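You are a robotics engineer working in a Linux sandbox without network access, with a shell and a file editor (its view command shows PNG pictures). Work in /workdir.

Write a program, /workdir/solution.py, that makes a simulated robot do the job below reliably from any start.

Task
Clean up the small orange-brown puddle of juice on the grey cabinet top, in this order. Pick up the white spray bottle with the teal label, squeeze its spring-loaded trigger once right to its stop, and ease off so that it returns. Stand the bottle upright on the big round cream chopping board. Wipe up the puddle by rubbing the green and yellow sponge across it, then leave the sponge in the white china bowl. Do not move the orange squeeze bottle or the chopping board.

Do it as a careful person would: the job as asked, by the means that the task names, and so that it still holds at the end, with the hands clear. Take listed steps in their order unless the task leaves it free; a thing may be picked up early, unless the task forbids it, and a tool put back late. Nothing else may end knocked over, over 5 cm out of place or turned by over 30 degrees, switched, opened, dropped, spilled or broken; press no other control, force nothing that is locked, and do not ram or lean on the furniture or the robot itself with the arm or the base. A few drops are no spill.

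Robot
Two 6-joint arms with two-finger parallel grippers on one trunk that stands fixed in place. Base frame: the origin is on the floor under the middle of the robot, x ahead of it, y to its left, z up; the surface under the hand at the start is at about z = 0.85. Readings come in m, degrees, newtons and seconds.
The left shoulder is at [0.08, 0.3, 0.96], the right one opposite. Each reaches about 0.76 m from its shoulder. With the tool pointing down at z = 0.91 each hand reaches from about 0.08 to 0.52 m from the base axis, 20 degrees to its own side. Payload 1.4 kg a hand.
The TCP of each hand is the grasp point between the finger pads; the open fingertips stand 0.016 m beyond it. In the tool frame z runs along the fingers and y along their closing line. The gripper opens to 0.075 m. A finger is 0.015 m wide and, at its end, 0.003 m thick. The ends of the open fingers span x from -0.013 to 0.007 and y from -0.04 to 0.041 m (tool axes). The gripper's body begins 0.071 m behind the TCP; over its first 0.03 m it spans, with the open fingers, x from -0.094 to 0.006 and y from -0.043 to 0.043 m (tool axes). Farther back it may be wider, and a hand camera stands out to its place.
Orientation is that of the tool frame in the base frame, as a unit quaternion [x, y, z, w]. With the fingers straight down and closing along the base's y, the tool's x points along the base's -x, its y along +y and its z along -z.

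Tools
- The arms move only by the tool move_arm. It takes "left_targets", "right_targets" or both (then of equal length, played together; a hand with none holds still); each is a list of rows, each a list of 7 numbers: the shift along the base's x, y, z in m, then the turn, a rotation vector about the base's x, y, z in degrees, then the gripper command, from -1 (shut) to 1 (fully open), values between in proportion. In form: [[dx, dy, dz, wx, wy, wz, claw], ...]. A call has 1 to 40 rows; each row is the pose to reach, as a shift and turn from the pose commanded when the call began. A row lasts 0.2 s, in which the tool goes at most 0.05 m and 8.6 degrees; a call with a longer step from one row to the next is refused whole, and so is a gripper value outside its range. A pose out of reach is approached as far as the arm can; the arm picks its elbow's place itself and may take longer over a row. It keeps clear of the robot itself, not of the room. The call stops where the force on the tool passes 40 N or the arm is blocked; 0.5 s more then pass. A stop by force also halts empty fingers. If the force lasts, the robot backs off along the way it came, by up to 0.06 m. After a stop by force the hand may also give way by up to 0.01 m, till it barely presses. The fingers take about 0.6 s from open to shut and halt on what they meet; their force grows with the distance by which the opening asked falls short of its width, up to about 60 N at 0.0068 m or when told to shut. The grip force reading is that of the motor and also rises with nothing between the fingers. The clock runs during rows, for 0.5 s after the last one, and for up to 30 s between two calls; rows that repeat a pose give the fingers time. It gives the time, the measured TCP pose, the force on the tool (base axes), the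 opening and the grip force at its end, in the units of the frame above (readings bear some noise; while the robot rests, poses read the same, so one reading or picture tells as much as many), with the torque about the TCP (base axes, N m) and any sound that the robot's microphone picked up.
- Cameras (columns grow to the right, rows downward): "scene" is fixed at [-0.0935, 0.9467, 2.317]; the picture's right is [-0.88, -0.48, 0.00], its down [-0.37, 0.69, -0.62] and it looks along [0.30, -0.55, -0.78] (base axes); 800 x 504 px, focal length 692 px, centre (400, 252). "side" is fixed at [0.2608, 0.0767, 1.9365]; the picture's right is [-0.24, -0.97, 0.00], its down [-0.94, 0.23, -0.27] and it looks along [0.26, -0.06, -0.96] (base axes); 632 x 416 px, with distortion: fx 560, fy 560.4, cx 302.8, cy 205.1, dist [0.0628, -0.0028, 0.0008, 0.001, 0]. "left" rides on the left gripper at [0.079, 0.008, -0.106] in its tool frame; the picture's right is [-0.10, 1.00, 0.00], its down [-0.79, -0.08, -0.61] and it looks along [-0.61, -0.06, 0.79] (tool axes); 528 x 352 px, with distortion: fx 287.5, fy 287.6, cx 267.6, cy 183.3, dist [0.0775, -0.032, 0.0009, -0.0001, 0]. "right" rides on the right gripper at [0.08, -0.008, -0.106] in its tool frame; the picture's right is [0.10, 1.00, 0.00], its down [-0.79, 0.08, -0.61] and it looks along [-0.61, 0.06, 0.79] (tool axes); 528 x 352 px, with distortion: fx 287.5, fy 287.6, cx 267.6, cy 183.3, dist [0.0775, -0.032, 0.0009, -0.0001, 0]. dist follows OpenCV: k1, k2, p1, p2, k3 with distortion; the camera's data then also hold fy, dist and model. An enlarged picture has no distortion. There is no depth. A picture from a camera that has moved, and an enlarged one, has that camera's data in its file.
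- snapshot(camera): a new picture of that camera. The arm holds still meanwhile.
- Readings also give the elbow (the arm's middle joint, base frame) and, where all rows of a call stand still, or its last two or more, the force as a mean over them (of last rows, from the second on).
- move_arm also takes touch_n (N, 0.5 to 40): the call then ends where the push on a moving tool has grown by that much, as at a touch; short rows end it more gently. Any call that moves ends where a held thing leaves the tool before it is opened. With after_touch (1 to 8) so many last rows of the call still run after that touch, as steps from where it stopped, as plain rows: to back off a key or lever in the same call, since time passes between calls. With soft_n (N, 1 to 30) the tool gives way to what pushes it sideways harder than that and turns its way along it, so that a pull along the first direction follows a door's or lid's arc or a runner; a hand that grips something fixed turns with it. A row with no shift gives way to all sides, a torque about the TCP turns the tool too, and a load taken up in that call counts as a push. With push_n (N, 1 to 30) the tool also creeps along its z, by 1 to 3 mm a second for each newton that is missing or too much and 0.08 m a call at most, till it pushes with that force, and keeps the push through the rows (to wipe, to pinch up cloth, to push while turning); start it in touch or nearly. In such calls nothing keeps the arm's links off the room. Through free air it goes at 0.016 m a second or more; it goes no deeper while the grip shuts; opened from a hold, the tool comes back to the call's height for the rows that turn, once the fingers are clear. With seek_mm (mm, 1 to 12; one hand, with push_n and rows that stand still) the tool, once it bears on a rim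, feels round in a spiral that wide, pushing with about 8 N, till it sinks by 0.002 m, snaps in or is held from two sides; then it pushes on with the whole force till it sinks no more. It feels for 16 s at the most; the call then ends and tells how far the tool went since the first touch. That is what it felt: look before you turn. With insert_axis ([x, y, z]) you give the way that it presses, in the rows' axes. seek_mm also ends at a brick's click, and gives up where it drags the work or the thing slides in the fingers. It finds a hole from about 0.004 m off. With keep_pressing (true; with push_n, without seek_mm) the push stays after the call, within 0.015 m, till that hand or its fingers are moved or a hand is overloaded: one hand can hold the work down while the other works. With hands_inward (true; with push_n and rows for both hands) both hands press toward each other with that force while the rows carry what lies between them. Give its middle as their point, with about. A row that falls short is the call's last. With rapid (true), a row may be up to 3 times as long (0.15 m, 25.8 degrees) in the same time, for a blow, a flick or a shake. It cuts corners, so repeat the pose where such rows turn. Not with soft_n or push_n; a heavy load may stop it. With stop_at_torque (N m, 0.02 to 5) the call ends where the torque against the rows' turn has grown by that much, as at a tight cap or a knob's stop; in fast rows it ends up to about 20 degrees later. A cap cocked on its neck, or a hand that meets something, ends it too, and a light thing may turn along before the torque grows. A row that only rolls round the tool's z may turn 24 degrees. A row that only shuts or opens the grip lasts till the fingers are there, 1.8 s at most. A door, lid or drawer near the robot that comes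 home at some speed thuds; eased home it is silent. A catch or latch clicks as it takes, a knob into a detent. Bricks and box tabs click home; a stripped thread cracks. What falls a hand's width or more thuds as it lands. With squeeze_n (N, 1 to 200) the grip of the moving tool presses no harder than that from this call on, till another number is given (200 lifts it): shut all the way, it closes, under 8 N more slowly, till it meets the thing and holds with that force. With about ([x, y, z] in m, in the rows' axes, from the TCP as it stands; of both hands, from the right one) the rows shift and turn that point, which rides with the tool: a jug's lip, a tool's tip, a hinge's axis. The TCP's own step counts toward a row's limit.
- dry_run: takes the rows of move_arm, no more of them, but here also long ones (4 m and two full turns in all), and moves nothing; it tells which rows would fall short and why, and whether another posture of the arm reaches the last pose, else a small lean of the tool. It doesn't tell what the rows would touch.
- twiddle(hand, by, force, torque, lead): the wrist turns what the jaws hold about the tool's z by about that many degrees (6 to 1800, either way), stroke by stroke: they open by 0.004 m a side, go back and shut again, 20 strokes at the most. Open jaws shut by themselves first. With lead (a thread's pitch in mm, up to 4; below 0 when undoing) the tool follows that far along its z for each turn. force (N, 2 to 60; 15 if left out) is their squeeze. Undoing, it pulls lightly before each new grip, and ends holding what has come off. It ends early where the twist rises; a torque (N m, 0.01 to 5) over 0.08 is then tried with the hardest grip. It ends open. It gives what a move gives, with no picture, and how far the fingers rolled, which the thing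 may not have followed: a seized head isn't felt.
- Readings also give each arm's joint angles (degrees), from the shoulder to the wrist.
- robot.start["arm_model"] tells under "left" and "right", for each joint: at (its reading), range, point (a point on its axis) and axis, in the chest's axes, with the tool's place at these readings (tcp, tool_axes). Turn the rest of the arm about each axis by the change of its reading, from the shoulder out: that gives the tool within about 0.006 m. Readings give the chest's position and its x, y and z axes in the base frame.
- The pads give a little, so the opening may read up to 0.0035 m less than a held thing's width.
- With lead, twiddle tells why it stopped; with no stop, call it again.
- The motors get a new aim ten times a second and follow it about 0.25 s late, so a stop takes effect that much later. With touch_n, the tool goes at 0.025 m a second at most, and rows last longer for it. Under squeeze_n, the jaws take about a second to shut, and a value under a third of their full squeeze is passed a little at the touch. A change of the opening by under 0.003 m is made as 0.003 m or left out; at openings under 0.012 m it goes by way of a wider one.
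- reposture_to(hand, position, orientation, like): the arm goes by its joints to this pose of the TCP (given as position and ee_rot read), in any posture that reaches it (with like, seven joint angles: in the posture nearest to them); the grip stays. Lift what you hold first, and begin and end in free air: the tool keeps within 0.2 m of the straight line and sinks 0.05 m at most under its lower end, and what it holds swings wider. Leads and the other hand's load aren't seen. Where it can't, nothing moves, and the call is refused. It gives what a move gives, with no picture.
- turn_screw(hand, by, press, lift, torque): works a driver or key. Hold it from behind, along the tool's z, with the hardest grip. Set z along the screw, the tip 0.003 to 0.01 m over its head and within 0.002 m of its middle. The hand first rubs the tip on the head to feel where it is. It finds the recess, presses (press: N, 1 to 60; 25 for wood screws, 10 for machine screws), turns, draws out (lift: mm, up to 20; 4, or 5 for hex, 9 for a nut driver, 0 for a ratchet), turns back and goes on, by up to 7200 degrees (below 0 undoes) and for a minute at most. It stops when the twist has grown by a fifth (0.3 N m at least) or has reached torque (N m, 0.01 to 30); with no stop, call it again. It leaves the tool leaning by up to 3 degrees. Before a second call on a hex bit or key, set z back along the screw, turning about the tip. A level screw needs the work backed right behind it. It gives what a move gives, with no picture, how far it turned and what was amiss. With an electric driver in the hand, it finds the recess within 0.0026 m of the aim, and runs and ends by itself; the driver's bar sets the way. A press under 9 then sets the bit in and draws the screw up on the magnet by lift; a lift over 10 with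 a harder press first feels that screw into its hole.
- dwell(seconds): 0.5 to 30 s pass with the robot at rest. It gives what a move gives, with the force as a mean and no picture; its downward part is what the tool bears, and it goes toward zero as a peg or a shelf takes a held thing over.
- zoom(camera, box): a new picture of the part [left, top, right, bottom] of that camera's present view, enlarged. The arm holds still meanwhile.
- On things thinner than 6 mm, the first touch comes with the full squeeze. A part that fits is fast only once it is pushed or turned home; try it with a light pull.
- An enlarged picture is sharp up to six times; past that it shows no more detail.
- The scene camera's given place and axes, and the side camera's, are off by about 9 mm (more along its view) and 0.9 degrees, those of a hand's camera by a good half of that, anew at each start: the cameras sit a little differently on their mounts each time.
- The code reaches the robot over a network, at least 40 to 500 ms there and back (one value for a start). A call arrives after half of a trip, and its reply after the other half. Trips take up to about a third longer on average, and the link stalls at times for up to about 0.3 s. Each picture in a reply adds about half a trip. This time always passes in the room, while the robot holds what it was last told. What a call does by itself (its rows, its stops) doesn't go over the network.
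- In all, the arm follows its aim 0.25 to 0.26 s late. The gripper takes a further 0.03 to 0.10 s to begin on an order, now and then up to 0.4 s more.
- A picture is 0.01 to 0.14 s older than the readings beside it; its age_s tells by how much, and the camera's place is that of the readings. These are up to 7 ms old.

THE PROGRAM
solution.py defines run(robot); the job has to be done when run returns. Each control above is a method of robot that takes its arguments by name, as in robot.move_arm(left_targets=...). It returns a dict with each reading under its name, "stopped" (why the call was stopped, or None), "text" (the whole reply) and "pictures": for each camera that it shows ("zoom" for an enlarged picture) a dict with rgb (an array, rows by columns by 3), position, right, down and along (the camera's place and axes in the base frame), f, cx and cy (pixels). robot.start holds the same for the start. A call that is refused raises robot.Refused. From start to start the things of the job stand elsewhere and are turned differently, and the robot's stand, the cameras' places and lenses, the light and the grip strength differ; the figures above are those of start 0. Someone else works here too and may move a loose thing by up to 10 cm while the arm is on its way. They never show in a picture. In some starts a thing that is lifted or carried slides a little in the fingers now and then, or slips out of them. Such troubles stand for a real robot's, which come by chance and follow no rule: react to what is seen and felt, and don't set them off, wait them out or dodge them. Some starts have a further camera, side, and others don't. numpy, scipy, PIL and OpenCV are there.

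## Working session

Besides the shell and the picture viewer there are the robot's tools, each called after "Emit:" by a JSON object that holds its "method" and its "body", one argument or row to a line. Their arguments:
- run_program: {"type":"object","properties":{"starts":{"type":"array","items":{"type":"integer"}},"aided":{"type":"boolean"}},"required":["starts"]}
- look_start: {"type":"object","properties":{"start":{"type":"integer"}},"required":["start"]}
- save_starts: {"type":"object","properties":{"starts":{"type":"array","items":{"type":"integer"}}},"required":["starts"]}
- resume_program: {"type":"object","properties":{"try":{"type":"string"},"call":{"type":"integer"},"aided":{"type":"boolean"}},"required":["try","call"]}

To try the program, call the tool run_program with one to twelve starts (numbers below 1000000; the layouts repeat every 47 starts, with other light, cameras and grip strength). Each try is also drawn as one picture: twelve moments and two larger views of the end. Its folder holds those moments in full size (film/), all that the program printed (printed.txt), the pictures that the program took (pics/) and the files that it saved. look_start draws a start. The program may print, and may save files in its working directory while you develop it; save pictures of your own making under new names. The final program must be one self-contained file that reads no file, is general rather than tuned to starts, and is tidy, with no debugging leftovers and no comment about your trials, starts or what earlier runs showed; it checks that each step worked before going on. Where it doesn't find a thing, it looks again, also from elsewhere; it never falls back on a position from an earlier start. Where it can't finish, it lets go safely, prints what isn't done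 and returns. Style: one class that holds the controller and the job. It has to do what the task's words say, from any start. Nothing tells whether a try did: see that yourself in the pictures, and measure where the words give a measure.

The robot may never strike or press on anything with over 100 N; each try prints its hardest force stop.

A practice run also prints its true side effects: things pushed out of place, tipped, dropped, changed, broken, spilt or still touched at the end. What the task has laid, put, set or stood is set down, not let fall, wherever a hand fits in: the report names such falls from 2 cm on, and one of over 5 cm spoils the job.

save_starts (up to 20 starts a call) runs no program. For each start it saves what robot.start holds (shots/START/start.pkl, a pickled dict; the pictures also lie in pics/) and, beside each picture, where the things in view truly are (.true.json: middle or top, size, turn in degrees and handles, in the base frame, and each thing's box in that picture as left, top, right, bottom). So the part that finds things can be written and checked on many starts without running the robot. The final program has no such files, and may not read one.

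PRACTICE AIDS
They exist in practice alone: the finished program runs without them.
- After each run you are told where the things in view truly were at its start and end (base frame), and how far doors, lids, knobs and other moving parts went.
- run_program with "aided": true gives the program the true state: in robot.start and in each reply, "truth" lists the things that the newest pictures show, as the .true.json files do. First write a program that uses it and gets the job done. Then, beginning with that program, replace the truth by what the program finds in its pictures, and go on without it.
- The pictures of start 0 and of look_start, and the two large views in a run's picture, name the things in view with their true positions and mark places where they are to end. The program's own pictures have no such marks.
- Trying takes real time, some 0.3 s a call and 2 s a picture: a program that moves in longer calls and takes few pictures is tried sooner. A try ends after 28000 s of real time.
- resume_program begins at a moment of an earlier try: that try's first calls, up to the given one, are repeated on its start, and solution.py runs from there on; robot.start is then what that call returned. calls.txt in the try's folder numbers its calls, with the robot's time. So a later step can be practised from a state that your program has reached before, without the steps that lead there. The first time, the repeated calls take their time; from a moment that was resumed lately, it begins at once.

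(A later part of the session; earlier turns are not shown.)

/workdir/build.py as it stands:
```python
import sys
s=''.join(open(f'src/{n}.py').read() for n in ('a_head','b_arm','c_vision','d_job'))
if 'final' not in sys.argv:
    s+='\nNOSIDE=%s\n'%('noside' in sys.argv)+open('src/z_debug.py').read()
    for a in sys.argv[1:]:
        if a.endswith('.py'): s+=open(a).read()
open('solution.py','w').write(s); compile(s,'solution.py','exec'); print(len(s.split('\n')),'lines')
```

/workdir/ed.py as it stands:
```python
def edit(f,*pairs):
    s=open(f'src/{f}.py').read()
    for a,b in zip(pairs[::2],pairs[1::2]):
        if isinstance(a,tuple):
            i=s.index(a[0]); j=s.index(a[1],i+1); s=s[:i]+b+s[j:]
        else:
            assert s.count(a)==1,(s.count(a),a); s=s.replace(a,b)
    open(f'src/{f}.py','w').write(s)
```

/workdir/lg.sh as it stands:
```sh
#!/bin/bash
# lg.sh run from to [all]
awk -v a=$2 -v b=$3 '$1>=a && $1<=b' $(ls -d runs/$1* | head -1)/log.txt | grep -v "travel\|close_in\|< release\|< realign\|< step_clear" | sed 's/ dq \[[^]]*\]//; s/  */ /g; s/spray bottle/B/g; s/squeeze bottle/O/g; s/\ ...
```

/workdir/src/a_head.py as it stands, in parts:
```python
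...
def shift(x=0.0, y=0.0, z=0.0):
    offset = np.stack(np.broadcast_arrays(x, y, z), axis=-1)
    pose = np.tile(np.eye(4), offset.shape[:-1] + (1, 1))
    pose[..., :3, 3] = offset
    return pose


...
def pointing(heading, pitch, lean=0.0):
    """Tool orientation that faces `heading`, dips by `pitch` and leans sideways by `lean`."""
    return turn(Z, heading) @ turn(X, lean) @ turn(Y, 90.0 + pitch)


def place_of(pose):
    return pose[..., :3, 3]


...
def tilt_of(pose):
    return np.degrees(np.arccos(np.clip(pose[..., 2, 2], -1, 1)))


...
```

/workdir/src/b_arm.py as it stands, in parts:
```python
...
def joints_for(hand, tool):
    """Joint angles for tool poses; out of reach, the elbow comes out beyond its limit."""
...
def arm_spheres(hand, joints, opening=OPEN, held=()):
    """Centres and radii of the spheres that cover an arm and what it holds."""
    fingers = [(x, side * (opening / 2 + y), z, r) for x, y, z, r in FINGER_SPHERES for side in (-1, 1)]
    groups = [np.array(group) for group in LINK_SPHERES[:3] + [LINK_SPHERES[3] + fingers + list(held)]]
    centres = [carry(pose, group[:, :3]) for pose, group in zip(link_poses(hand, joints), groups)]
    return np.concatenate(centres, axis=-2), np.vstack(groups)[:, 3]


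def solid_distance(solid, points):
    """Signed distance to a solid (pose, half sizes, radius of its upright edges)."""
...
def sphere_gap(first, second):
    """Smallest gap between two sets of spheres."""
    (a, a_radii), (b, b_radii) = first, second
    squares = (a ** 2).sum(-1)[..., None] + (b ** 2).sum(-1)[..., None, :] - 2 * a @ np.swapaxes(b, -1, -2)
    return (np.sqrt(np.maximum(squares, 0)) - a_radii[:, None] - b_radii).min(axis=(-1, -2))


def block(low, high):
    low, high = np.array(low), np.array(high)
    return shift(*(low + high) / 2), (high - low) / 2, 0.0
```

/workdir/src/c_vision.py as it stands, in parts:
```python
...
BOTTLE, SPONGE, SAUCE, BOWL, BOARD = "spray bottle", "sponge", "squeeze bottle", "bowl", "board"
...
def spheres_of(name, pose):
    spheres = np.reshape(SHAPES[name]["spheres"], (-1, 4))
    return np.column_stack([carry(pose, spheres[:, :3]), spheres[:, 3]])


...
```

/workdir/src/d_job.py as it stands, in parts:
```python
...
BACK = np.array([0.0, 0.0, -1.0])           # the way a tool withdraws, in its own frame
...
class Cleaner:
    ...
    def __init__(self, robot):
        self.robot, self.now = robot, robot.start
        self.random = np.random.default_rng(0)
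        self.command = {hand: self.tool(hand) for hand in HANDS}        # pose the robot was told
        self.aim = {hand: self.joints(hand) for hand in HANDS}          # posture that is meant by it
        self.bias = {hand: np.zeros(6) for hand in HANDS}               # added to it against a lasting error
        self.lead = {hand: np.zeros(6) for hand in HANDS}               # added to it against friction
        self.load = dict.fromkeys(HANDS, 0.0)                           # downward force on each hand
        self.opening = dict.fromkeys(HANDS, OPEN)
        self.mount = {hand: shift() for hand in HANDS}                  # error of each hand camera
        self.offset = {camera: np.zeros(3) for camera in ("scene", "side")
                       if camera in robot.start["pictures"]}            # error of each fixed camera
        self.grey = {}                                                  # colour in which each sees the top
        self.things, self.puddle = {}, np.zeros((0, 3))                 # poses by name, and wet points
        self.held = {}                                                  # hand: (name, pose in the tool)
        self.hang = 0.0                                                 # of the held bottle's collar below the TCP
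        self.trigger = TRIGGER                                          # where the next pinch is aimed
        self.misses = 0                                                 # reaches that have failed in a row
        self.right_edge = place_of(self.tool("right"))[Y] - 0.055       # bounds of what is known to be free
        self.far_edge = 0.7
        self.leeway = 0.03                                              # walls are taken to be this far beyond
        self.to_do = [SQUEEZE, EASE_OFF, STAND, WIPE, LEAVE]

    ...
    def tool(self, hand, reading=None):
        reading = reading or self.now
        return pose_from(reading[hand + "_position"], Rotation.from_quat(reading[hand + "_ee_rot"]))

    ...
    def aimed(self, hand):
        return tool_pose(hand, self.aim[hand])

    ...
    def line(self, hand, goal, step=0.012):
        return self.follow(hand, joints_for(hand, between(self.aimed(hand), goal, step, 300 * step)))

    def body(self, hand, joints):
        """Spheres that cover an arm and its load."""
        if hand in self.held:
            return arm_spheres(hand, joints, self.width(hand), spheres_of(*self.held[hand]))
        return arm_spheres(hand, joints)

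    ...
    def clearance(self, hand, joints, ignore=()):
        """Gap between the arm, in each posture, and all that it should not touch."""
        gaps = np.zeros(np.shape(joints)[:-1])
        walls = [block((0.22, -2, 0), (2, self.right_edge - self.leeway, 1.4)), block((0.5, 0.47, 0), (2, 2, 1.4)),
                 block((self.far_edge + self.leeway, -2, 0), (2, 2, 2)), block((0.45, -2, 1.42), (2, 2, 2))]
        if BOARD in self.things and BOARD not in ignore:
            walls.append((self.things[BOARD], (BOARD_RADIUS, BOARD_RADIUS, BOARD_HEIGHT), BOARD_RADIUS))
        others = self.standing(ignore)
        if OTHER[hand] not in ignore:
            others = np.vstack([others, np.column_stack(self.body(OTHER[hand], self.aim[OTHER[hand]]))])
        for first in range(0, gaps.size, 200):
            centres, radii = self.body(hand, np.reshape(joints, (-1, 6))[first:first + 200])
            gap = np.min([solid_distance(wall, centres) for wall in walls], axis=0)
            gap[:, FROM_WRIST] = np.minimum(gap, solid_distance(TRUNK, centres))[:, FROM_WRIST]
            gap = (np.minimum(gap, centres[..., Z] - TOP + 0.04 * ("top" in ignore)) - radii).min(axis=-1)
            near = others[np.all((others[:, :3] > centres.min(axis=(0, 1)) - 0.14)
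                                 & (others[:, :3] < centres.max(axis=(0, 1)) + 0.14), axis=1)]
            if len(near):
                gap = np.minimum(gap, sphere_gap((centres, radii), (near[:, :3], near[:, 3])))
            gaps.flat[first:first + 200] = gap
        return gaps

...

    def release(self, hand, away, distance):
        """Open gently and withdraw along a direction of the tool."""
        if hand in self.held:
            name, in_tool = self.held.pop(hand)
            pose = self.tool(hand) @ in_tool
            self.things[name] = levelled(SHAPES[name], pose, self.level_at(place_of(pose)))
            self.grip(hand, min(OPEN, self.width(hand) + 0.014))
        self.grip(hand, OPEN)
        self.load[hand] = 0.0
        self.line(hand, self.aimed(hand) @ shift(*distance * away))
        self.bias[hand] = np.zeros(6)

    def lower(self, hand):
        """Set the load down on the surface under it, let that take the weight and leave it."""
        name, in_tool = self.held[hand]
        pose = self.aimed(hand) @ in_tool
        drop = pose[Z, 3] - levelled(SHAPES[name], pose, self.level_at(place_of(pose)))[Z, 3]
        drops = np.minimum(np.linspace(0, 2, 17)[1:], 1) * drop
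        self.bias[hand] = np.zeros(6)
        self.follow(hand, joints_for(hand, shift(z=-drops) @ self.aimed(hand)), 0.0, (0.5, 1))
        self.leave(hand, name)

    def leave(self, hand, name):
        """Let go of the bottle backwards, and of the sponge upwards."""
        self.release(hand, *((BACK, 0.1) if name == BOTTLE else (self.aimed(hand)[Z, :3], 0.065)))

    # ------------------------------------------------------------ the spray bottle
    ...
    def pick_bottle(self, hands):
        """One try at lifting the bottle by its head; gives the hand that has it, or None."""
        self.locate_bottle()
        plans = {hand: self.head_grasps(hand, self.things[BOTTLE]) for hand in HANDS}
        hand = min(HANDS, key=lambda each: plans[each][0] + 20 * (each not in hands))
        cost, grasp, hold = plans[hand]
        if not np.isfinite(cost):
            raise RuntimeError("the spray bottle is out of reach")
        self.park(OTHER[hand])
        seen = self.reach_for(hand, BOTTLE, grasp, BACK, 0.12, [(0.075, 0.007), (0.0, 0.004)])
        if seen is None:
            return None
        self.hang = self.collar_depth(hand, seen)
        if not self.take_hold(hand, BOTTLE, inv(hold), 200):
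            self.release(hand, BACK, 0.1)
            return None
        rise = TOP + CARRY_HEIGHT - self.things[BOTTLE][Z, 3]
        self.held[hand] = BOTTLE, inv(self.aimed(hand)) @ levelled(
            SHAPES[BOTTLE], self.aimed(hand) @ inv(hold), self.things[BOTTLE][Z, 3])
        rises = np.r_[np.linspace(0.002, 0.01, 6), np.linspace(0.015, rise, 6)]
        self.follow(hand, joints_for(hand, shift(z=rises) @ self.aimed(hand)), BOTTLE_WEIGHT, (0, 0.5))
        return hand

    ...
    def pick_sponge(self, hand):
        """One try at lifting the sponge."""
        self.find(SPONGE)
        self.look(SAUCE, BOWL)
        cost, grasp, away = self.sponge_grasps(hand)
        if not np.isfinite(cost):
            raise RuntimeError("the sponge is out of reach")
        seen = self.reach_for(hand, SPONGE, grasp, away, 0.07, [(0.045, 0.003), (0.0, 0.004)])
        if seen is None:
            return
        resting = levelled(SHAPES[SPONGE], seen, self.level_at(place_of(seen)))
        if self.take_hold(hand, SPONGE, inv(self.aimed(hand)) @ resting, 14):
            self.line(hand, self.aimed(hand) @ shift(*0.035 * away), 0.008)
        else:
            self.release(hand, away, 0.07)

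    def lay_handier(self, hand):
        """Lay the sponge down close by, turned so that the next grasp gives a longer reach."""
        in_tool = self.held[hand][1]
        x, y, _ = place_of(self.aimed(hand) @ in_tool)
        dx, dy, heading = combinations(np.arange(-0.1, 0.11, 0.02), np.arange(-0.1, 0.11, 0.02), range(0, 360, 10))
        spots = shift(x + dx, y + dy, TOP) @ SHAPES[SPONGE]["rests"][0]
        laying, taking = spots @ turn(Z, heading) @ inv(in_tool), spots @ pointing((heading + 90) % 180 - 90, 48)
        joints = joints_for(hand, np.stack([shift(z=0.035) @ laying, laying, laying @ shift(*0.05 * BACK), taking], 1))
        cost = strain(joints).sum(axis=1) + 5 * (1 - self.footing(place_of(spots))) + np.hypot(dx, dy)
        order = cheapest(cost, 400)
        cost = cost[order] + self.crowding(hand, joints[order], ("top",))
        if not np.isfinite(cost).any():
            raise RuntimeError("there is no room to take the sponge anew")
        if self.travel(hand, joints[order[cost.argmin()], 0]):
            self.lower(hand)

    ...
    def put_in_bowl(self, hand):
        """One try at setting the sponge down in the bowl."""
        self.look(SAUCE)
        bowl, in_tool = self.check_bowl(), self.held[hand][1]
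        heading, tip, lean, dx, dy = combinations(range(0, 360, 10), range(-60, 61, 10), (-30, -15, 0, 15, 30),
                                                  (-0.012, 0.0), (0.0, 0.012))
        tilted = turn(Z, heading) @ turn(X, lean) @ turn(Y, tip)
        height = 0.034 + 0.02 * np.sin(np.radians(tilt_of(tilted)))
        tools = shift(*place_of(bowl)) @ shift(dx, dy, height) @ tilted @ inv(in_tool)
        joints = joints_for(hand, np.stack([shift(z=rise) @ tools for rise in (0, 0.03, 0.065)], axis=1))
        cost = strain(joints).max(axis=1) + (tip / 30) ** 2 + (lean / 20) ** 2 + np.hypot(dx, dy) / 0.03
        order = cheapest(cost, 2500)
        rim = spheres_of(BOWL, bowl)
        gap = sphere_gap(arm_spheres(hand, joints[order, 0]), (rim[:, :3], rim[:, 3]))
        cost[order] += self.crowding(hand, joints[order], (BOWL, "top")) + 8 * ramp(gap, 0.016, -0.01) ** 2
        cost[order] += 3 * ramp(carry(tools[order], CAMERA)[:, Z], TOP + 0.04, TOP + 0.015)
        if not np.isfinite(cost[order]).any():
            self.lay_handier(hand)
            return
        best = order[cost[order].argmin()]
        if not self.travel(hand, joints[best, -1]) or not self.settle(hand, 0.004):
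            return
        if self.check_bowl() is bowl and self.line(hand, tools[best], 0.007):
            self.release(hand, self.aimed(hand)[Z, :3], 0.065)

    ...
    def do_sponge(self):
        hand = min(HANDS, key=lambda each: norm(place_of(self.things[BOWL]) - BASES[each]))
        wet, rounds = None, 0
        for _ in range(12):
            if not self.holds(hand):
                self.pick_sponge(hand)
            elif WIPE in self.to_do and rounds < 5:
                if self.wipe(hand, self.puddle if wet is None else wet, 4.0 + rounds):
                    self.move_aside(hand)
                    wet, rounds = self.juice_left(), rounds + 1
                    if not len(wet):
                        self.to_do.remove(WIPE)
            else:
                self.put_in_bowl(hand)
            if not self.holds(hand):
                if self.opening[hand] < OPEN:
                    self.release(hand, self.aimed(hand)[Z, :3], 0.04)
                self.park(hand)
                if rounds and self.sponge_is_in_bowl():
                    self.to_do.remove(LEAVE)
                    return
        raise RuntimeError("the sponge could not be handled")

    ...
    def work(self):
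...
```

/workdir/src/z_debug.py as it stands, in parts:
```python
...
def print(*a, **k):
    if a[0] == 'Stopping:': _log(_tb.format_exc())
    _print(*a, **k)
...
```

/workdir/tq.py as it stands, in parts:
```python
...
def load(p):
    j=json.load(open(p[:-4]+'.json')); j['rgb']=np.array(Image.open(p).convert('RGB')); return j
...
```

```bash
cd /workdir && python - <<'EOF'
exec(open('ed.py').read())
edit('d_job',
'''        self.leave(hand, name)

    def leave(self, hand, name):
        """Let go of the bottle backwards, and of the sponge upwards."""
        self.release(hand, *((BACK, 0.1) if name == BOTTLE else (self.aimed(hand)[Z, :3], 0.065)))
''','''        self.release(hand, name)
''',
'''    def release(self, hand, away, distance):
        """Open gently and withdraw along a direction of the tool."""
        if hand in self.held:
            name, in_tool = self.held.pop(hand)
            pose = self.tool(hand) @ in_tool
''','''    def release(self, hand, name):
        """Open gently and withdraw: backwards from the bottle, upwards from the sponge."""
        if hand in self.held:
            pose = self.tool(hand) @ self.held.pop(hand)[1]
''',
'''        self.line(hand, self.aimed(hand) @ shift(*distance * away))
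        self.bias''','''        self.line(hand, self.aimed(hand) @ shift(*0.1 * BACK) if name == BOTTLE else shift(z=0.065) @ self.aimed(hand))
        self.bias''',
'''            self.release(hand, BACK, 0.1)
            return None''','''            self.release(hand, BOTTLE)
            return None''',
'''self.release(hand, BACK, 0.1)''','''self.release(hand, BOTTLE)''',
'''self.release(hand, away, 0.07)''','''self.release(hand, SPONGE)''',
'''self.release(hand, self.aimed(hand)[Z, :3], 0.065)''','''self.release(hand, SPONGE)''',
'''self.release(hand, self.aimed(hand)[Z, :3], 0.04)''','''self.release(hand, SPONGE)''',
'''laying, laying @ shift(*0.05 * BACK), taking], 1))''','''laying, shift(z=0.065) @ laying, taking], 1))''')
EOF
timeout 250 python -u sim.py q 0:47 2>&1 | tail -8; echo "--- leeway 0"; sed -i 's/self.leeway = 0.03  /self.leeway = 0.00  /' src/d_job.py; timeout 280 python -u sim.py q 0:47 2>&1 | tail -12 | cut -c1-200; sed -i 's/self.leeway = 0.00  /self.leeway = 0.03  /' src/d_job.py; grep -n "leeway =" src/d_job.py; python build.py noside
```

```text
--- leeway 0
14  PB (3.7) (1.4) SQr STr PSr (4.9 p38) Wr IBr gap 0.004 bow@IB off 0.08 4s 
50:        self.leeway = 0.03                                              # walls are taken to be this far beyond
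87:            self.leeway = 0.0
1709 lines
```

Emit:
{"method": "run_program", "body": {
  "starts": [113]
}}

```text
start 113: the program ran to its end; ended at 316 s after 123 calls; force stops 0; side effects: none; picture: runs/050_start113/film.png
truly, at the start (base frame, m): spray bottle middle [0.697, -0.077, 0.985], turned 129.0 degrees; spray bottle trigger middle [0.72, -0.105, 1.075], turned to -0.0 degrees (shut 0.0, open 20.0); chopping board middle [0.635, 0.185, 0.858], turned -90.0 degrees; sponge middle [0.529, -0.207, 0.867]; china bowl middle [0.713, -0.32, 0.878], turned 90.0 degrees; chilli squeeze bottle middle [0.52, -0.304, 0.956], turned -86.0 degrees; cabinet drawer middle [0.599, 0.233, 0.688], slid to 0.0 (shut 0.0, open 0.26); sink scraper middle [0.678, 0.496, 0.859], turned -88.0 degrees; freezer door middle [0.387, -0.665, 1.005], turned to 0.0 degrees (shut 0.0, open 110.0)
truly, at the end (base frame, m): spray bottle middle [0.603, 0.169, 1.001], turned -138.0 degrees; spray bottle trigger middle [0.63, 0.194, 1.092], turned to -0.0 degrees (shut 0.0, open 20.0); chopping board middle [0.635, 0.185, 0.858], turned -90.0 degrees; sponge middle [0.716, -0.319, 0.877]; china bowl middle [0.713, -0.32, 0.878], turned 90.0 degrees; chilli squeeze bottle middle [0.52, -0.304, 0.956], turned -86.0 degrees; spice jar middle [0.513, -0.478, 1.28], turned -118.0 degrees; spice jar middle [0.565, -0.446, 1.278], turned -115.0 degrees; spice jar lid middle [0.513, -0.478, 1.327], turned -118.0 degrees; spice jar middle [0.492, -0.54, 1.278], turned -132.0 degrees; spice jar lid middle [0.565, -0.446, 1.323], turned -115.0 degrees; freezer door middle [0.387, -0.665, 1.005], turned to 0.0 degrees (shut 0.0, open 110.0)
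truly, parts that move: spray bottle trigger turns from 0 (shut) to 20 (open) degrees: -0 at the start, -0 to 20 on the way, -0 at the end; cabinet drawer slides from 0 (shut) to 260 (open) mm: 0 at the start, 0 to 0 on the way, 0 at the end; freezer door turns from 0 (shut) to 110 (open) degrees: 0 at the start, 0 to 0 on the way, 0 at the end; tall cabinet door turns from 0 (shut) to 88 (open) degrees: 0 at the start, 0 to 0 on the way, 0 at the end
The job is done.
```

```bash
cd /workdir; grep -c "leant" runs/050_start113/log.txt; grep "spot bowl" runs/050_start113/log.txt | awk '{print $1,$6,$7}' | tr '\n' ';'; echo; python build.py final && cp solution.py old/final_051.py && rm -rf old/src_051 && cp -r src old/src_051 && awk 'length>120{print FILENAME":"FNR": "length}' solution.py; python -m pyflakes solution.py 2>&1 | head -3; grep -n "open(\|_log\|NOSIDE\|truth" solution.py
```

```text
6
0 (0.2728,<0.5451 0.1853;7 (0.4476,<0.7169 -0.3318;8 (0.444,<0.7169 -0.3318;9 (0.4478,<0.7169 -0.3318;12 (0.3145,<0.5693 0.2071;15 (0.3317,<0.5695 -0.0165;18 (0.3317,<0.6347 0.1985;21 (0.229,<0.5595 0.0672;24 (0.8141,<0.7239 -0.3511;26 (0.4413,<0.7169 -0.3318;27 (0.4452,<0.7169 -0.3318;30 (0.3119,<0.5722 0.2091;33 (0.3122,<0.5637 -0.0100;36 (0.4292,<0.7350 -0.3202;39 (0.5134,<0.7233 -0.3459;42 (0.8177,<0.7240 -0.3509;80 (0.2996,<0.5260 0.2297;103 (0.4596,<0.6993 -0.3138;108 (0.3111,<0.5262 0.2295;111 (0.2966,<0.5258 0.2297;116 (0.3072,<0.5261 0.2294;122 (0.3057,<0.5260 0.2295;
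1599 lines
python3.13: No module named pyflakes
```

```bash
cd /workdir && ./lg.sh 050_start113 103 123 | cut -c1-175; grep "realign \[" runs/050_start113/log.txt; grep "^ 2[1-4] .*spot" runs/050_start113/log.txt | cut -c1-90
```

```text
103 < spot bowl = (.4596,<.6993 -.3138 .8500 o -4 0 0>) 
103 route gaps .020 .020 .024 .3s
104 . 273.8 r 30 <.6865 -.3005 .9865 t 27 35 2> e [ 1 21 10] F15 lag31 w .0294 8.3 ['the right forearm leant on something, up to 12 N']
105 . 275.2 r 2 <.6843 -.3027 .9841 t 27 36 3> e [-1 19 8] F7 lag38 w .0294 8.2 ['the right forearm leant on something, up to 11 N']
106 . 276.7 r 2 <.6869 -.3034 .9833 t 27 35 2> e [ 2 18 7] F9 lag46 w .0294 8.7 ['the right forearm leant on something, up to 14 N']
107 . 278.2 r 2 <.6838 -.3037 .9797 t 28 36 3> e [-1 18 4] F11 lag53 w .0294 7.9 ['the right forearm leant on something, up to 15 N']
108 < spot bowl = (.3111,<.5262 .2295 .8500 o -0 0 0>) 
109 . 282.8 r 10 <.6930 -.3008 .9393 t 27 33 1> e [ 8 20 28] F6 lag72 w .0294 9.2 ['the right forearm leant on something, up to 20 N', 'stops so far: 1', 'stopped in row 10 (r
109 < put_in_bowl = None 
109 > put_in_bowl right
110 < spot O = (.08252,<.4001 -.1134 .8500 o -2 0 0>) 
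111 < spot bowl = (.2966,<.5258 .2297 .8500 o 2 0 0>) 
111 route gaps .003 .003 .028 .3s
112 . 294.7 r 40 <.6868 -.3316 .9623 t -49 27 3> e [ -2 -32 -15] F2 lag3 w .0294 8.3 ['the right forearm leant on something, up to 6 N', 'stops so far: 1']
113 . 296.1 r 2 <.6876 -.3173 .9648 t -48 27 3> e [ -2 -17 -13] F1 lag11 w .0294 8.3 ['stops so far: 1']
114 . 297.6 r 2 <.6877 -.3072 .9712 t -47 27 3> e [-2 -7 -6] F4 lag17 w .0294 8.7 ['stops so far: 1']
115 . 299.1 r 2 <.6906 -.3042 .9758 t -47 26 4> e [ 1 -4 -2] F7 lag17 w .0294 8.2 ['stops so far: 1']
116 < spot bowl = (.3072,<.5261 .2294 .8500 o -0 0 0>) 
117 . 303.2 r 10 <.6923 -.3025 .9180 t -47 25 5> e [ 3 -2 5] F3 lag12 w .0294 8.2 ['stops so far: 1']
117 > release right sponge
118 . 304.9 r 2 <.6924 -.3027 .9181 t -47 25 5> e [ 3 -3 6] F2 lag12 w .0444 4.8 ['stops so far: 1']
119 . 306.6 r 2 <.6923 -.3026 .9178 t -47 25 5> e [ 3 -3 5] F3 lag12 ['stops so far: 1']
120 . 308.9 r 6 <.6900 -.3031 .9779 t -47 26 4> e [ 1 -3 0] F5 lag7 ['stops so far: 1']
120 < put_in_bowl = None 
120 route gaps .054 .034 .034 .1s
121 . 314.0 r 20 <.2935 -.2280 1.0569 t 18 28 0> e [-2 -5 -2] F3 lag6 ['stops so far: 1']
122 < spot bowl = (.3057,<.5260 .2295 .8500 o -1 0 0>) 
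123 < sponge_is_in_bowl = True 
123 > let_go
123 < let_go = None 
123 END [] mount {left:<-.0015 .0029 -.0009 o 0 0 0>,right:<.0007 -.0001 -.0009 o 0 0 0>} offset {scene:[-.018 .018 0 ]} cpu 46
 52  > realign [-0.018  0.018  0.008]
 21 < spot board = (0.8225,<0.6301 0.1683 0.8500 o -2 0 0>)  
 21 < spot spray bottle = (0.6837,<0.6843 -0.0913 0.8500 o -61 0 0>)  
 21 < spot squeeze bottle = (0.6607,<0.5161 -0.3597 0.8500 o -2 0 0>)  
 21 < spot sponge = (0.9118,<0.5190 -0.2331 0.8660 o 7 0 0>)  
 21 < spot bowl = (0.229,<0.5595 0.0672 0.8500 o 2 0 0>)  
 24 < spot board = (0.8073,<0.6312 0.1683 0.8500 o -2 0 0>)  
 24 < spot spray bottle = (0.3008,<0.4278 0.3107 0.8500 o 36 0 0>)  
 24 < spot squeeze bottle = (0,None)  
 24 < spot sponge = (0,<0.5388 -0.2387 0.8660 o 100 0 0>)  
 24 < spot bowl = (0.8141,<0.7239 -0.3511 0.8500 o 1 0 0>)  
```

```bash
cd /workdir && cat sim.py | cut -c1-260; ls shots | tr '\n' ' '; python - <<'EOF'
import json,glob
seen=set()
for f in glob.glob('shots/*/pics/*.true.json'):
    th={t['name']:t for t in json.load(open(f))['things']}
    if 'freezer door' in th and 'cabinet drawer' in th:
        k=(tuple(th['freezer door']['centre']),tuple(th['freezer door'].get('size',())),tuple(th['cabinet drawer']['centre']))
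        if k not in seen: seen.add(k); print(k)
EOF
```

```text
"""Kinematic harness: perfect perception and tracking. usage: sim.py [move] [v] starts"""
exec(open('tv.py').read().split("if __name__")[0])
exec(open('src/d_job.py').read())
import traceback
VERB='v' in sys.argv; MOVE='move' in sys.argv
RAD={BOARD:.178,BOWL:.079,SAUCE:.027,SPONGE:.047,BOTTLE:.05}
def world(s):
    d=pickle.load(open(f'shots/{s%47}/start.pkl','rb')); th=truth(s%47); things={n:tpose(n,th[NM[n]]) for n in SHAPES}
    dr=np.array(th['cabinet drawer']['centre']); g=surface_grid((-.04,.04),(-.04,.04),.003).reshape(-1,3)
    pud=g[np.hypot(g[:,0]/.03,g[:,1]/.036)<1]+(dr[0]-.038,dr[1]-.314,0); what=''
    if 47<=s<470:
        r=np.random.default_rng(s); e=np.r_[r.normal(0,.012,2),0]; pud=pud+e
        things={n:shift(*e+np.r_[r.normal(0,.004,2),0])@p@turn(Z,r.normal(0,3)) for n,p in things.items()}
    if s>=470:
        r=np.random.default_rng(s)
        for _ in range(999):
            n=[BOTTLE,SPONGE,BOWL,BOTTLE,SPONGE][r.integers(5)]; a=r.uniform(0,6.28); p=shift(*r.uniform(.04,.1)*np.array([np.cos(a),np.sin(a)]))@things[n]@turn(Z,r.uniform(-25,25))
            x,y=place_of(p)[:2]-dr[:2]
            if -.12+RAD[n]<x<.28-RAD[n] and y>-.63+RAD[n] and all(norm((place_of(p)-place_of(q))[:2])>RAD[n]+RAD[k]+.01 for k,q in things.items() if k!=n) and norm(place_of(p)[:2]-pud.mean(0)[:2])>.035+RAD[n]:
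                what=f'{n} {np.round(place_of(p)[:2],2)}'; things[n]=p; break
    return d,things,pud,dr,what
class Fake:
    class Refused(Exception): pass
class Sim(Cleaner):
    def __init__(s,st):
        d,s.W,s.P,s.dr,s.what=world(st); r=Fake(); r.start=d; super().__init__(r); s.now=dict(d,text='',stopped=None); s.ev=[]; s.gap=(1,''); s.phase=''; s.wiped=np.zeros(len(s.P),bool)
    def send(s,hand,poses,**o):
        s.command[hand]=poses[-1]; T=s.aimed(hand); s.now[hand+'_position']=place_of(T); s.now[hand+'_ee_rot']=rotation_of(T).as_quat(); s.now['text']=''
        if s.opening[hand]>0: s.now[hand+"_grip_width"]=max(s.opening[hand],.051*(OTHER[hand] in s.held))
        elif hand not in s.held:
            s.now[hand+'_grip_width']=.05 if OTHER[hand] in s.held else .024 if o.get('squeeze_n',0)>100 else .037
        return True
    def follow(s,hand,path,*a,**o):
        path=np.array(path); c,r=s.body(hand,path)
        for n in (SAUCE,BOWL):
            sp=spheres_of(n,s.W[n]); g=sphere_gap(arm_spheres(hand,path,s.width(hand)) if n==BOWL else (c,r),(sp[:,:3],sp[:,3])).min()+(.01 if n==BOWL else 0)
            if s.phase: s.gap=min(s.gap,(g,n[:3]+'@'+s.phase))
        if hand in s.held and s.held[hand][0]==SPONGE:
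            for p in tool_pose(hand,path)@s.held[hand][1]:
                q=np.abs(carry(inv(p),s.P)); s.wiped|=(q[:,0]<.04)&(q[:,1]<.02)&(q[:,2]<.0165)
        return super().follow(hand,path,*a,**o)
    def survey(s,views):
        s.things=dict(s.W)
    def fixed_view(s,*a): return None
    def overview(s,*a): return None
    def calibrate(s,h): pass
    def look(s,*names):
        for n in names: s.note(n,s.W[n])
        return []
    def locate_bottle(s): s.look(*SHAPES)
    def locate_puddle(s): s.puddle=s.P
    def sight_of(s,hand,name,expected,reach): return expected
    def trigger_is_back(s,*a): return True
    def release(s,hand,*a):
        n=s.held.get(hand,[None])[0]; super().release(hand,*a)
        if n: s.W[n]=s.things[n]
    def juice_left(s): return s.P[~s.wiped] if (~s.wiped).sum()>3 else s.P[:0]
    def sponge_is_in_bowl(s): return norm((place_of(s.W[SPONGE])-place_of(s.W[BOWL]))[:2])<.04
def wrap(n,tag):
    f=getattr(Cleaner,n)
    def w(s,*a,**k):
        if tag: s.phase=tag; s.ev.append(tag+(a[0][0] if isinstance(a[0],str) else ''))
        r=f(s,*a,**k)
        if n=='sponge_grasps' and r[1] is not None: s.ev.append('(%.1f p%.0f)'%(r[0],np.degrees(np.arcsin(-r[1][2,2]))))
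        if n=='head_grasps': s.ev.append('(%.1f)'%r[0])
        return r
    setattr(Sim,n,w)
for n,t in dict(pick_bottle='PB',squeeze_trigger='SQ',stand_on_board='ST',pick_sponge='PS',wipe='W',put_in_bowl='IB',sponge_grasps='',head_grasps='',lay_handier='LH').items():
    if hasattr(Cleaner,n): wrap(n,t)
if __name__=='__main__':
  _p=print
  for st in [k for a in sys.argv[1:] if a[0].isdigit() for k in (range(*map(int,a.split(':'))) if ':' in a else [int(a)])]:
    s=Sim(st); out=[]; print=lambda *a: out.append(' '.join(map(str,a))); t0=time.time()
    try: s.work()
    except Exception: out.append(traceback.format_exc()[-500:])
    off=norm((place_of(s.W[BOTTLE])-place_of(s.W[BOARD]))[:2])
    if 'q' not in sys.argv or s.to_do or s.gap[0]<.008: _p(st,s.what,' '.join(s.ev),'gap %.3f %s'%s.gap,'off %.2f'%off,'%.0fs'%(time.time()-t0),'' if not s.to_do else 'FAIL '+out[0],flush=True)
0 1 10 11 12 13 14 15 16 17 18 19 2 20 21 22 23 24 25 26 27 28 29 3 30 31 32 33 34 35 36 37 38 39 4 40 41 42 43 44 45 46 5 6 7 8 9 ((0.337, -0.715, 1.005), (), (0.549, 0.183, 0.688))
((0.337, -0.665, 1.005), (), (0.549, 0.233, 0.688))
((0.287, -0.715, 1.005), (), (0.499, 0.183, 0.688))
((0.387, -0.665, 1.005), (), (0.599, 0.233, 0.688))
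((0.287, -0.665, 1.005), (), (0.499, 0.233, 0.688))
((0.337, -0.615, 1.005), (), (0.549, 0.283, 0.688))
((0.387, -0.615, 1.005), (), (0.599, 0.283, 0.688))
((0.387, -0.715, 1.005), (), (0.599, 0.183, 0.688))
```

```bash
cd /workdir && cat > sim4.py <<'EOF'
"""gap to the freezer; usage: sim4.py leeway from:to"""
exec(open('sim.py').read().split("if __name__=='__main__':\n  _p")[0])
LEE=float(sys.argv[1])
class S4(Sim):
    fz=(1,'')
    def follow(s,hand,path,*a,**o):
        c,r=s.body(hand,np.array(path)); g=(solid_distance(block((s.dr[0]-.24,-2,0),(2,s.dr[1]-.636,1.24)),c)-r).min()
        if s.phase: s.fz=min(s.fz,(g,s.phase))
        return super().follow(hand,path,*a,**o)
_p=print; res=[]; bad=[]
for st in range(*map(int,sys.argv[2].split(':'))):
    s=S4(st); s.leeway=LEE; out=[]; print=lambda *a: out.append(' '.join(map(str,a))); s.work()
    res.append((s.fz[0],st,s.fz[1],s.dr[1]))
    if s.to_do or s.gap[0]<.008 or 'LH' in ''.join(s.ev): bad.append(f'{st}:{s.gap[0]*1000:.0f}{s.gap[1]}'+('LH' if 'LH' in ''.join(s.ev) else '')+(' FAIL '+out[0] if s.to_do else ''))
_p(LEE,'freezer mm:',' '.join(f'{st}:{g*1000:.0f}{p}' for g,st,p,d in sorted(res)[:16]),'\n   other:',bad)
EOF
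python - <<'EOF'
exec(open('tv.py').read().split("if __name__")[0])
for p in ((.6865,-.3005,.9865,27,35,2),(.6838,-.3037,.9797,28,36,3),(.693,-.3008,.9393,27,33,1)):
    c,r=arm_spheres('right',joints_for('right',shift(*p[:3])@pointing(*p[3:]))); i=(c[:,1]-r).argmin(); print(i,c[i],(c[:,1]-r).min(), (c[:,1]-r)[4:10])
EOF
(OMP_NUM_THREADS=1 python sim4.py 0.03 0:94 > v/l3.txt 2>&1; OMP_NUM_THREADS=1 python sim4.py 0.0 0:94 > v/l0.txt 2>&1) & (OMP_NUM_THREADS=1 python sim4.py 0.015 0:94 > v/l15.txt 2>&1); wait; cat v/l3.txt v/l15.txt v/l0.txt
```

```text
12 [ 0.626 -0.359  1.161] -0.39677746068382397 [-0.368 -0.367 -0.363 -0.367 -0.371 -0.377]
12 [ 0.629 -0.365  1.155] -0.40323704669937577 [-0.371 -0.37  -0.367 -0.371 -0.376 -0.382]
12 [ 0.626 -0.359  1.112] -0.3968449874680663 [-0.368 -0.367 -0.364 -0.368 -0.372 -0.377]
0.03 freezer mm: 19:0IB 92:3PS 11:12PS 58:12PS 62:15IB 45:16PS 40:21PS 15:22IB 5:24IB 67:26IB 66:28IB 50:29IB 20:30IB 17:31IB 60:31IB 51:31IB 
   other: ['61:2squ@PS']
0.015 freezer mm: 62:15IB 92:16PS 11:22PS 15:22IB 58:23PS 5:24IB 67:26IB 66:28IB 50:29IB 45:29PS 20:30IB 17:31IB 60:31IB 51:31IB 64:31IB 13:32IB 
   other: ['61:2squ@PS']
0.0 freezer mm: 5:24IB 66:28IB 92:31PS 51:31IB 13:32IB 52:33IB 60:33IB 11:34PS 58:35PS 50:38IB 20:38IB 62:40IB 45:40PS 1:40IB 67:41IB 32:42IB 
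   other: ['14:4bow@IB', '61:2squ@PS']
```

```bash
cd /workdir && python - <<'EOF'
exec(open('ed.py').read())
edit('d_job',
'''        self.leeway = 0.03                                              # walls are taken to be this far beyond
''','''        self.berth = 0.0                                                # extra room for walls, once one is felt
''',
'''            self.leeway = 0.0
''','''            self.berth = 0.02
''',
'''        walls = [block((0.22, -2, 0), (2, self.right_edge - self.leeway, 1.4)), block((0.5, 0.47, 0), (2, 2, 1.4)),
                 block((self.far_edge + self.leeway, -2, 0), (2, 2, 2)), block((0.45, -2, 1.42), (2, 2, 2))]
''','''        right, far = self.right_edge - 0.01 + self.berth, self.far_edge + 0.03 - self.berth
        walls = [block((0.22, -2, 0), (2, right, 1.4)), block((0.5, 0.47, 0), (2, 2, 1.4)),
                 block((far, -2, 0), (2, 2, 2)), block((0.45, -2, 1.42), (2, 2, 2))]
''')
EOF
sed -i 's/s.leeway=LEE/s.berth=LEE/' sim4.py
(OMP_NUM_THREADS=1 python sim4.py 0.0 0:188 > v/l0.txt 2>&1) & (OMP_NUM_THREADS=1 python sim4.py 0.02 0:94 > v/l15.txt 2>&1); wait; cat v/l0.txt v/l15.txt
```

```text
0.0 freezer mm: 113:-2IB 107:12IB 62:15IB 139:15PS 92:16PS 142:18IB 146:21IB 99:22IB 157:23PS 111:23IB 152:23PS 115:24IB 5:24IB 181:25PS 67:26IB 114:27IB 
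   other: ['61:2squ@PS', '103:8squ@PS', '108:-7bow@IB', '113:8squ@IB', '155:7squ@PS', '166:6squ@PS']
0.02 freezer mm: 52:23IB 5:24IB 66:28IB 51:31IB 50:35IB 60:36IB 92:37PS 13:37IB 62:40IB 67:40IB 1:40IB 32:42IB 88:42W 11:44PS 16:44IB 70:45PS 
   other: ['14:-8bow@IB', '61:2squ@PS']
```

```bash
cd /workdir && cat > sim5.py <<'EOF'
import sys; sys.argv.insert(1,'0')
exec(open('sim4.py').read().split("_p=print;")[0])
class S5(S4):
    def release(s,hand,name):
        if name==SPONGE:
            T=s.aimed(hand); sp=T@s.held[hand][1]; rim=spheres_of(BOWL,s.W[BOWL])
            s.info='hd %.0f p %.0f tilt %.0f rim %.0f'%(np.degrees(np.arctan2(T[1,2],T[0,2])),np.degrees(np.arcsin(-T[2,2])),tilt_of(sp),1000*sphere_gap(arm_spheres(hand,s.aim[hand]),(rim[:,:3],rim[:,3])))
        super().release(hand,name)
_p=print
for st in eval(sys.argv[2]):
    line=''
    for b in (-.02,0):
        s=S5(st); s.berth=b; print=lambda *a:None; s.info=''; s.work(); line+=f' | {s.info} gap {s.gap[0]*1000:.0f}{s.gap[1]} fz {s.fz[0]*1000:.0f}'
    _p(st,s.dr[1],place_of(s.W[BOWL])[:2],place_of(s.W[SAUCE])[:2],line)
EOF
OMP_NUM_THREADS=1 python sim5.py "range(14,470,47)"
```

```text
14 0.283 [ 0.738 -0.22 ] [ 0.532 -0.257]  | hd -26 p 28 tilt 18 rim -3 gap 8squ@PS fz 84 | hd -26 p 28 tilt 18 rim -3 gap 8squ@PS fz 84
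61 0.283 [ 0.738 -0.229] [ 0.523 -0.259]  | hd -21 p 28 tilt 10 rim -4 gap 2squ@PS fz 76 | hd -21 p 28 tilt 10 rim -4 gap 2squ@PS fz 76
108 0.283 [ 0.783 -0.213] [ 0.57  -0.246]  | hd -4 p 10 tilt 48 rim -9 gap -3bow@IB fz 70 | hd -14 p 10 tilt 48 rim -8 gap -7bow@IB fz 92
155 0.283 [ 0.745 -0.234] [ 0.541 -0.277]  | hd -16 p 28 tilt 18 rim -2 gap 7squ@PS fz 70 | hd -16 p 28 tilt 18 rim -2 gap 7squ@PS fz 70
202 0.283 [ 0.762 -0.223] [ 0.559 -0.268]  | hd -14 p 28 tilt 10 rim -11 gap 4bow@IB fz 76 | hd -24 p 18 tilt 20 rim -9 gap 7bow@IB fz 82
249 0.283 [ 0.731 -0.195] [ 0.519 -0.227]  | hd -24 p 28 tilt 10 rim -7 gap 9squ@PS fz 92 | hd -34 p 18 tilt 20 rim -7 gap 4bow@IB fz 92
296 0.283 [ 0.726 -0.25 ] [ 0.52 -0.28]  | hd -13 p 37 tilt 15 rim 1 gap 10squ@PS fz 50 | hd -13 p 37 tilt 15 rim 1 gap 10squ@PS fz 50
343 0.283 [ 0.749 -0.207] [ 0.538 -0.251]  | hd -18 p 24 tilt 25 rim -0 gap 14squ@PS fz 80 | hd -28 p 16 tilt 25 rim -12 gap -6bow@IB fz 92
390 0.283 [ 0.738 -0.212] [ 0.529 -0.247]  | hd -24 p 28 tilt 10 rim -7 gap 3squ@PS fz 88 | hd -34 p 18 tilt 20 rim -7 gap 3squ@PS fz 92
437 0.283 [ 0.749 -0.221] [ 0.546 -0.268]  | hd -16 p 28 tilt 18 rim -4 gap 7squ@PS fz 75 | hd -16 p 28 tilt 18 rim -4 gap 7squ@PS fz 75
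```

```bash
cd /workdir && python - <<'EOF'
exec(open('ed.py').read())
edit('d_job','''[Y] - 0.055       # bounds''','''[Y] - 0.07        # bounds''')
EOF
(OMP_NUM_THREADS=1 python sim4.py 0.0 0:141 > v/l0.txt 2>&1) & OMP_NUM_THREADS=1 python sim5.py "range(14,470,47)" | cut -d'|' -f3; OMP_NUM_THREADS=1 timeout 300 python -u sim.py q 470:540 | cut -c1-170; wait; cat v/l0.txt
```

```text
 hd -26 p 28 tilt 18 rim -3 gap 8squ@PS fz 84
 hd -21 p 28 tilt 10 rim -4 gap 2squ@PS fz 76
 hd -14 p 10 tilt 48 rim -8 gap -7bow@IB fz 92
 hd -16 p 28 tilt 18 rim -2 gap 7squ@PS fz 70
 hd -24 p 18 tilt 20 rim -9 gap 7bow@IB fz 82
 hd -34 p 18 tilt 20 rim -7 gap 4bow@IB fz 92
 hd -13 p 37 tilt 15 rim 1 gap 10squ@PS fz 50
 hd -34 p 14 tilt 30 rim -3 gap 8bow@IB fz 92
 hd -34 p 18 tilt 20 rim -7 gap 3squ@PS fz 92
 hd -16 p 28 tilt 18 rim -4 gap 7squ@PS fz 75
501 sponge [ 0.46 -0.27] PB (0.4) (0.0) SQr STr PSr (2.2 p50) Wr IBr gap 0.008 squ@PS off 0.03 2s 
506 sponge [ 0.52 -0.31] PB (4.1) (0.0) SQr STr PSr (2.5 p49) Wr IBr gap 0.008 squ@PS off 0.05 1s 
0.0 freezer mm: 113:-2IB 107:12IB 62:15IB 139:15PS 92:16PS 99:22IB 111:23IB 115:24IB 5:24IB 67:26IB 114:27IB 11:27PS 66:28IB 58:29PS 101:29PS 50:29IB 
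   other: ['61:2squ@PS', '103:8squ@PS', '108:-7bow@IB', '113:8squ@IB']
```

```bash
cd /workdir && python build.py final && cp solution.py old/final_051.py && rm -rf old/src_051 && cp -r src old/src_051 && awk 'length>120{print FNR": "length}' solution.py; grep -n "open(\|_log\|NOSIDE\|truth" solution.py
```

```text
1600 lines
```

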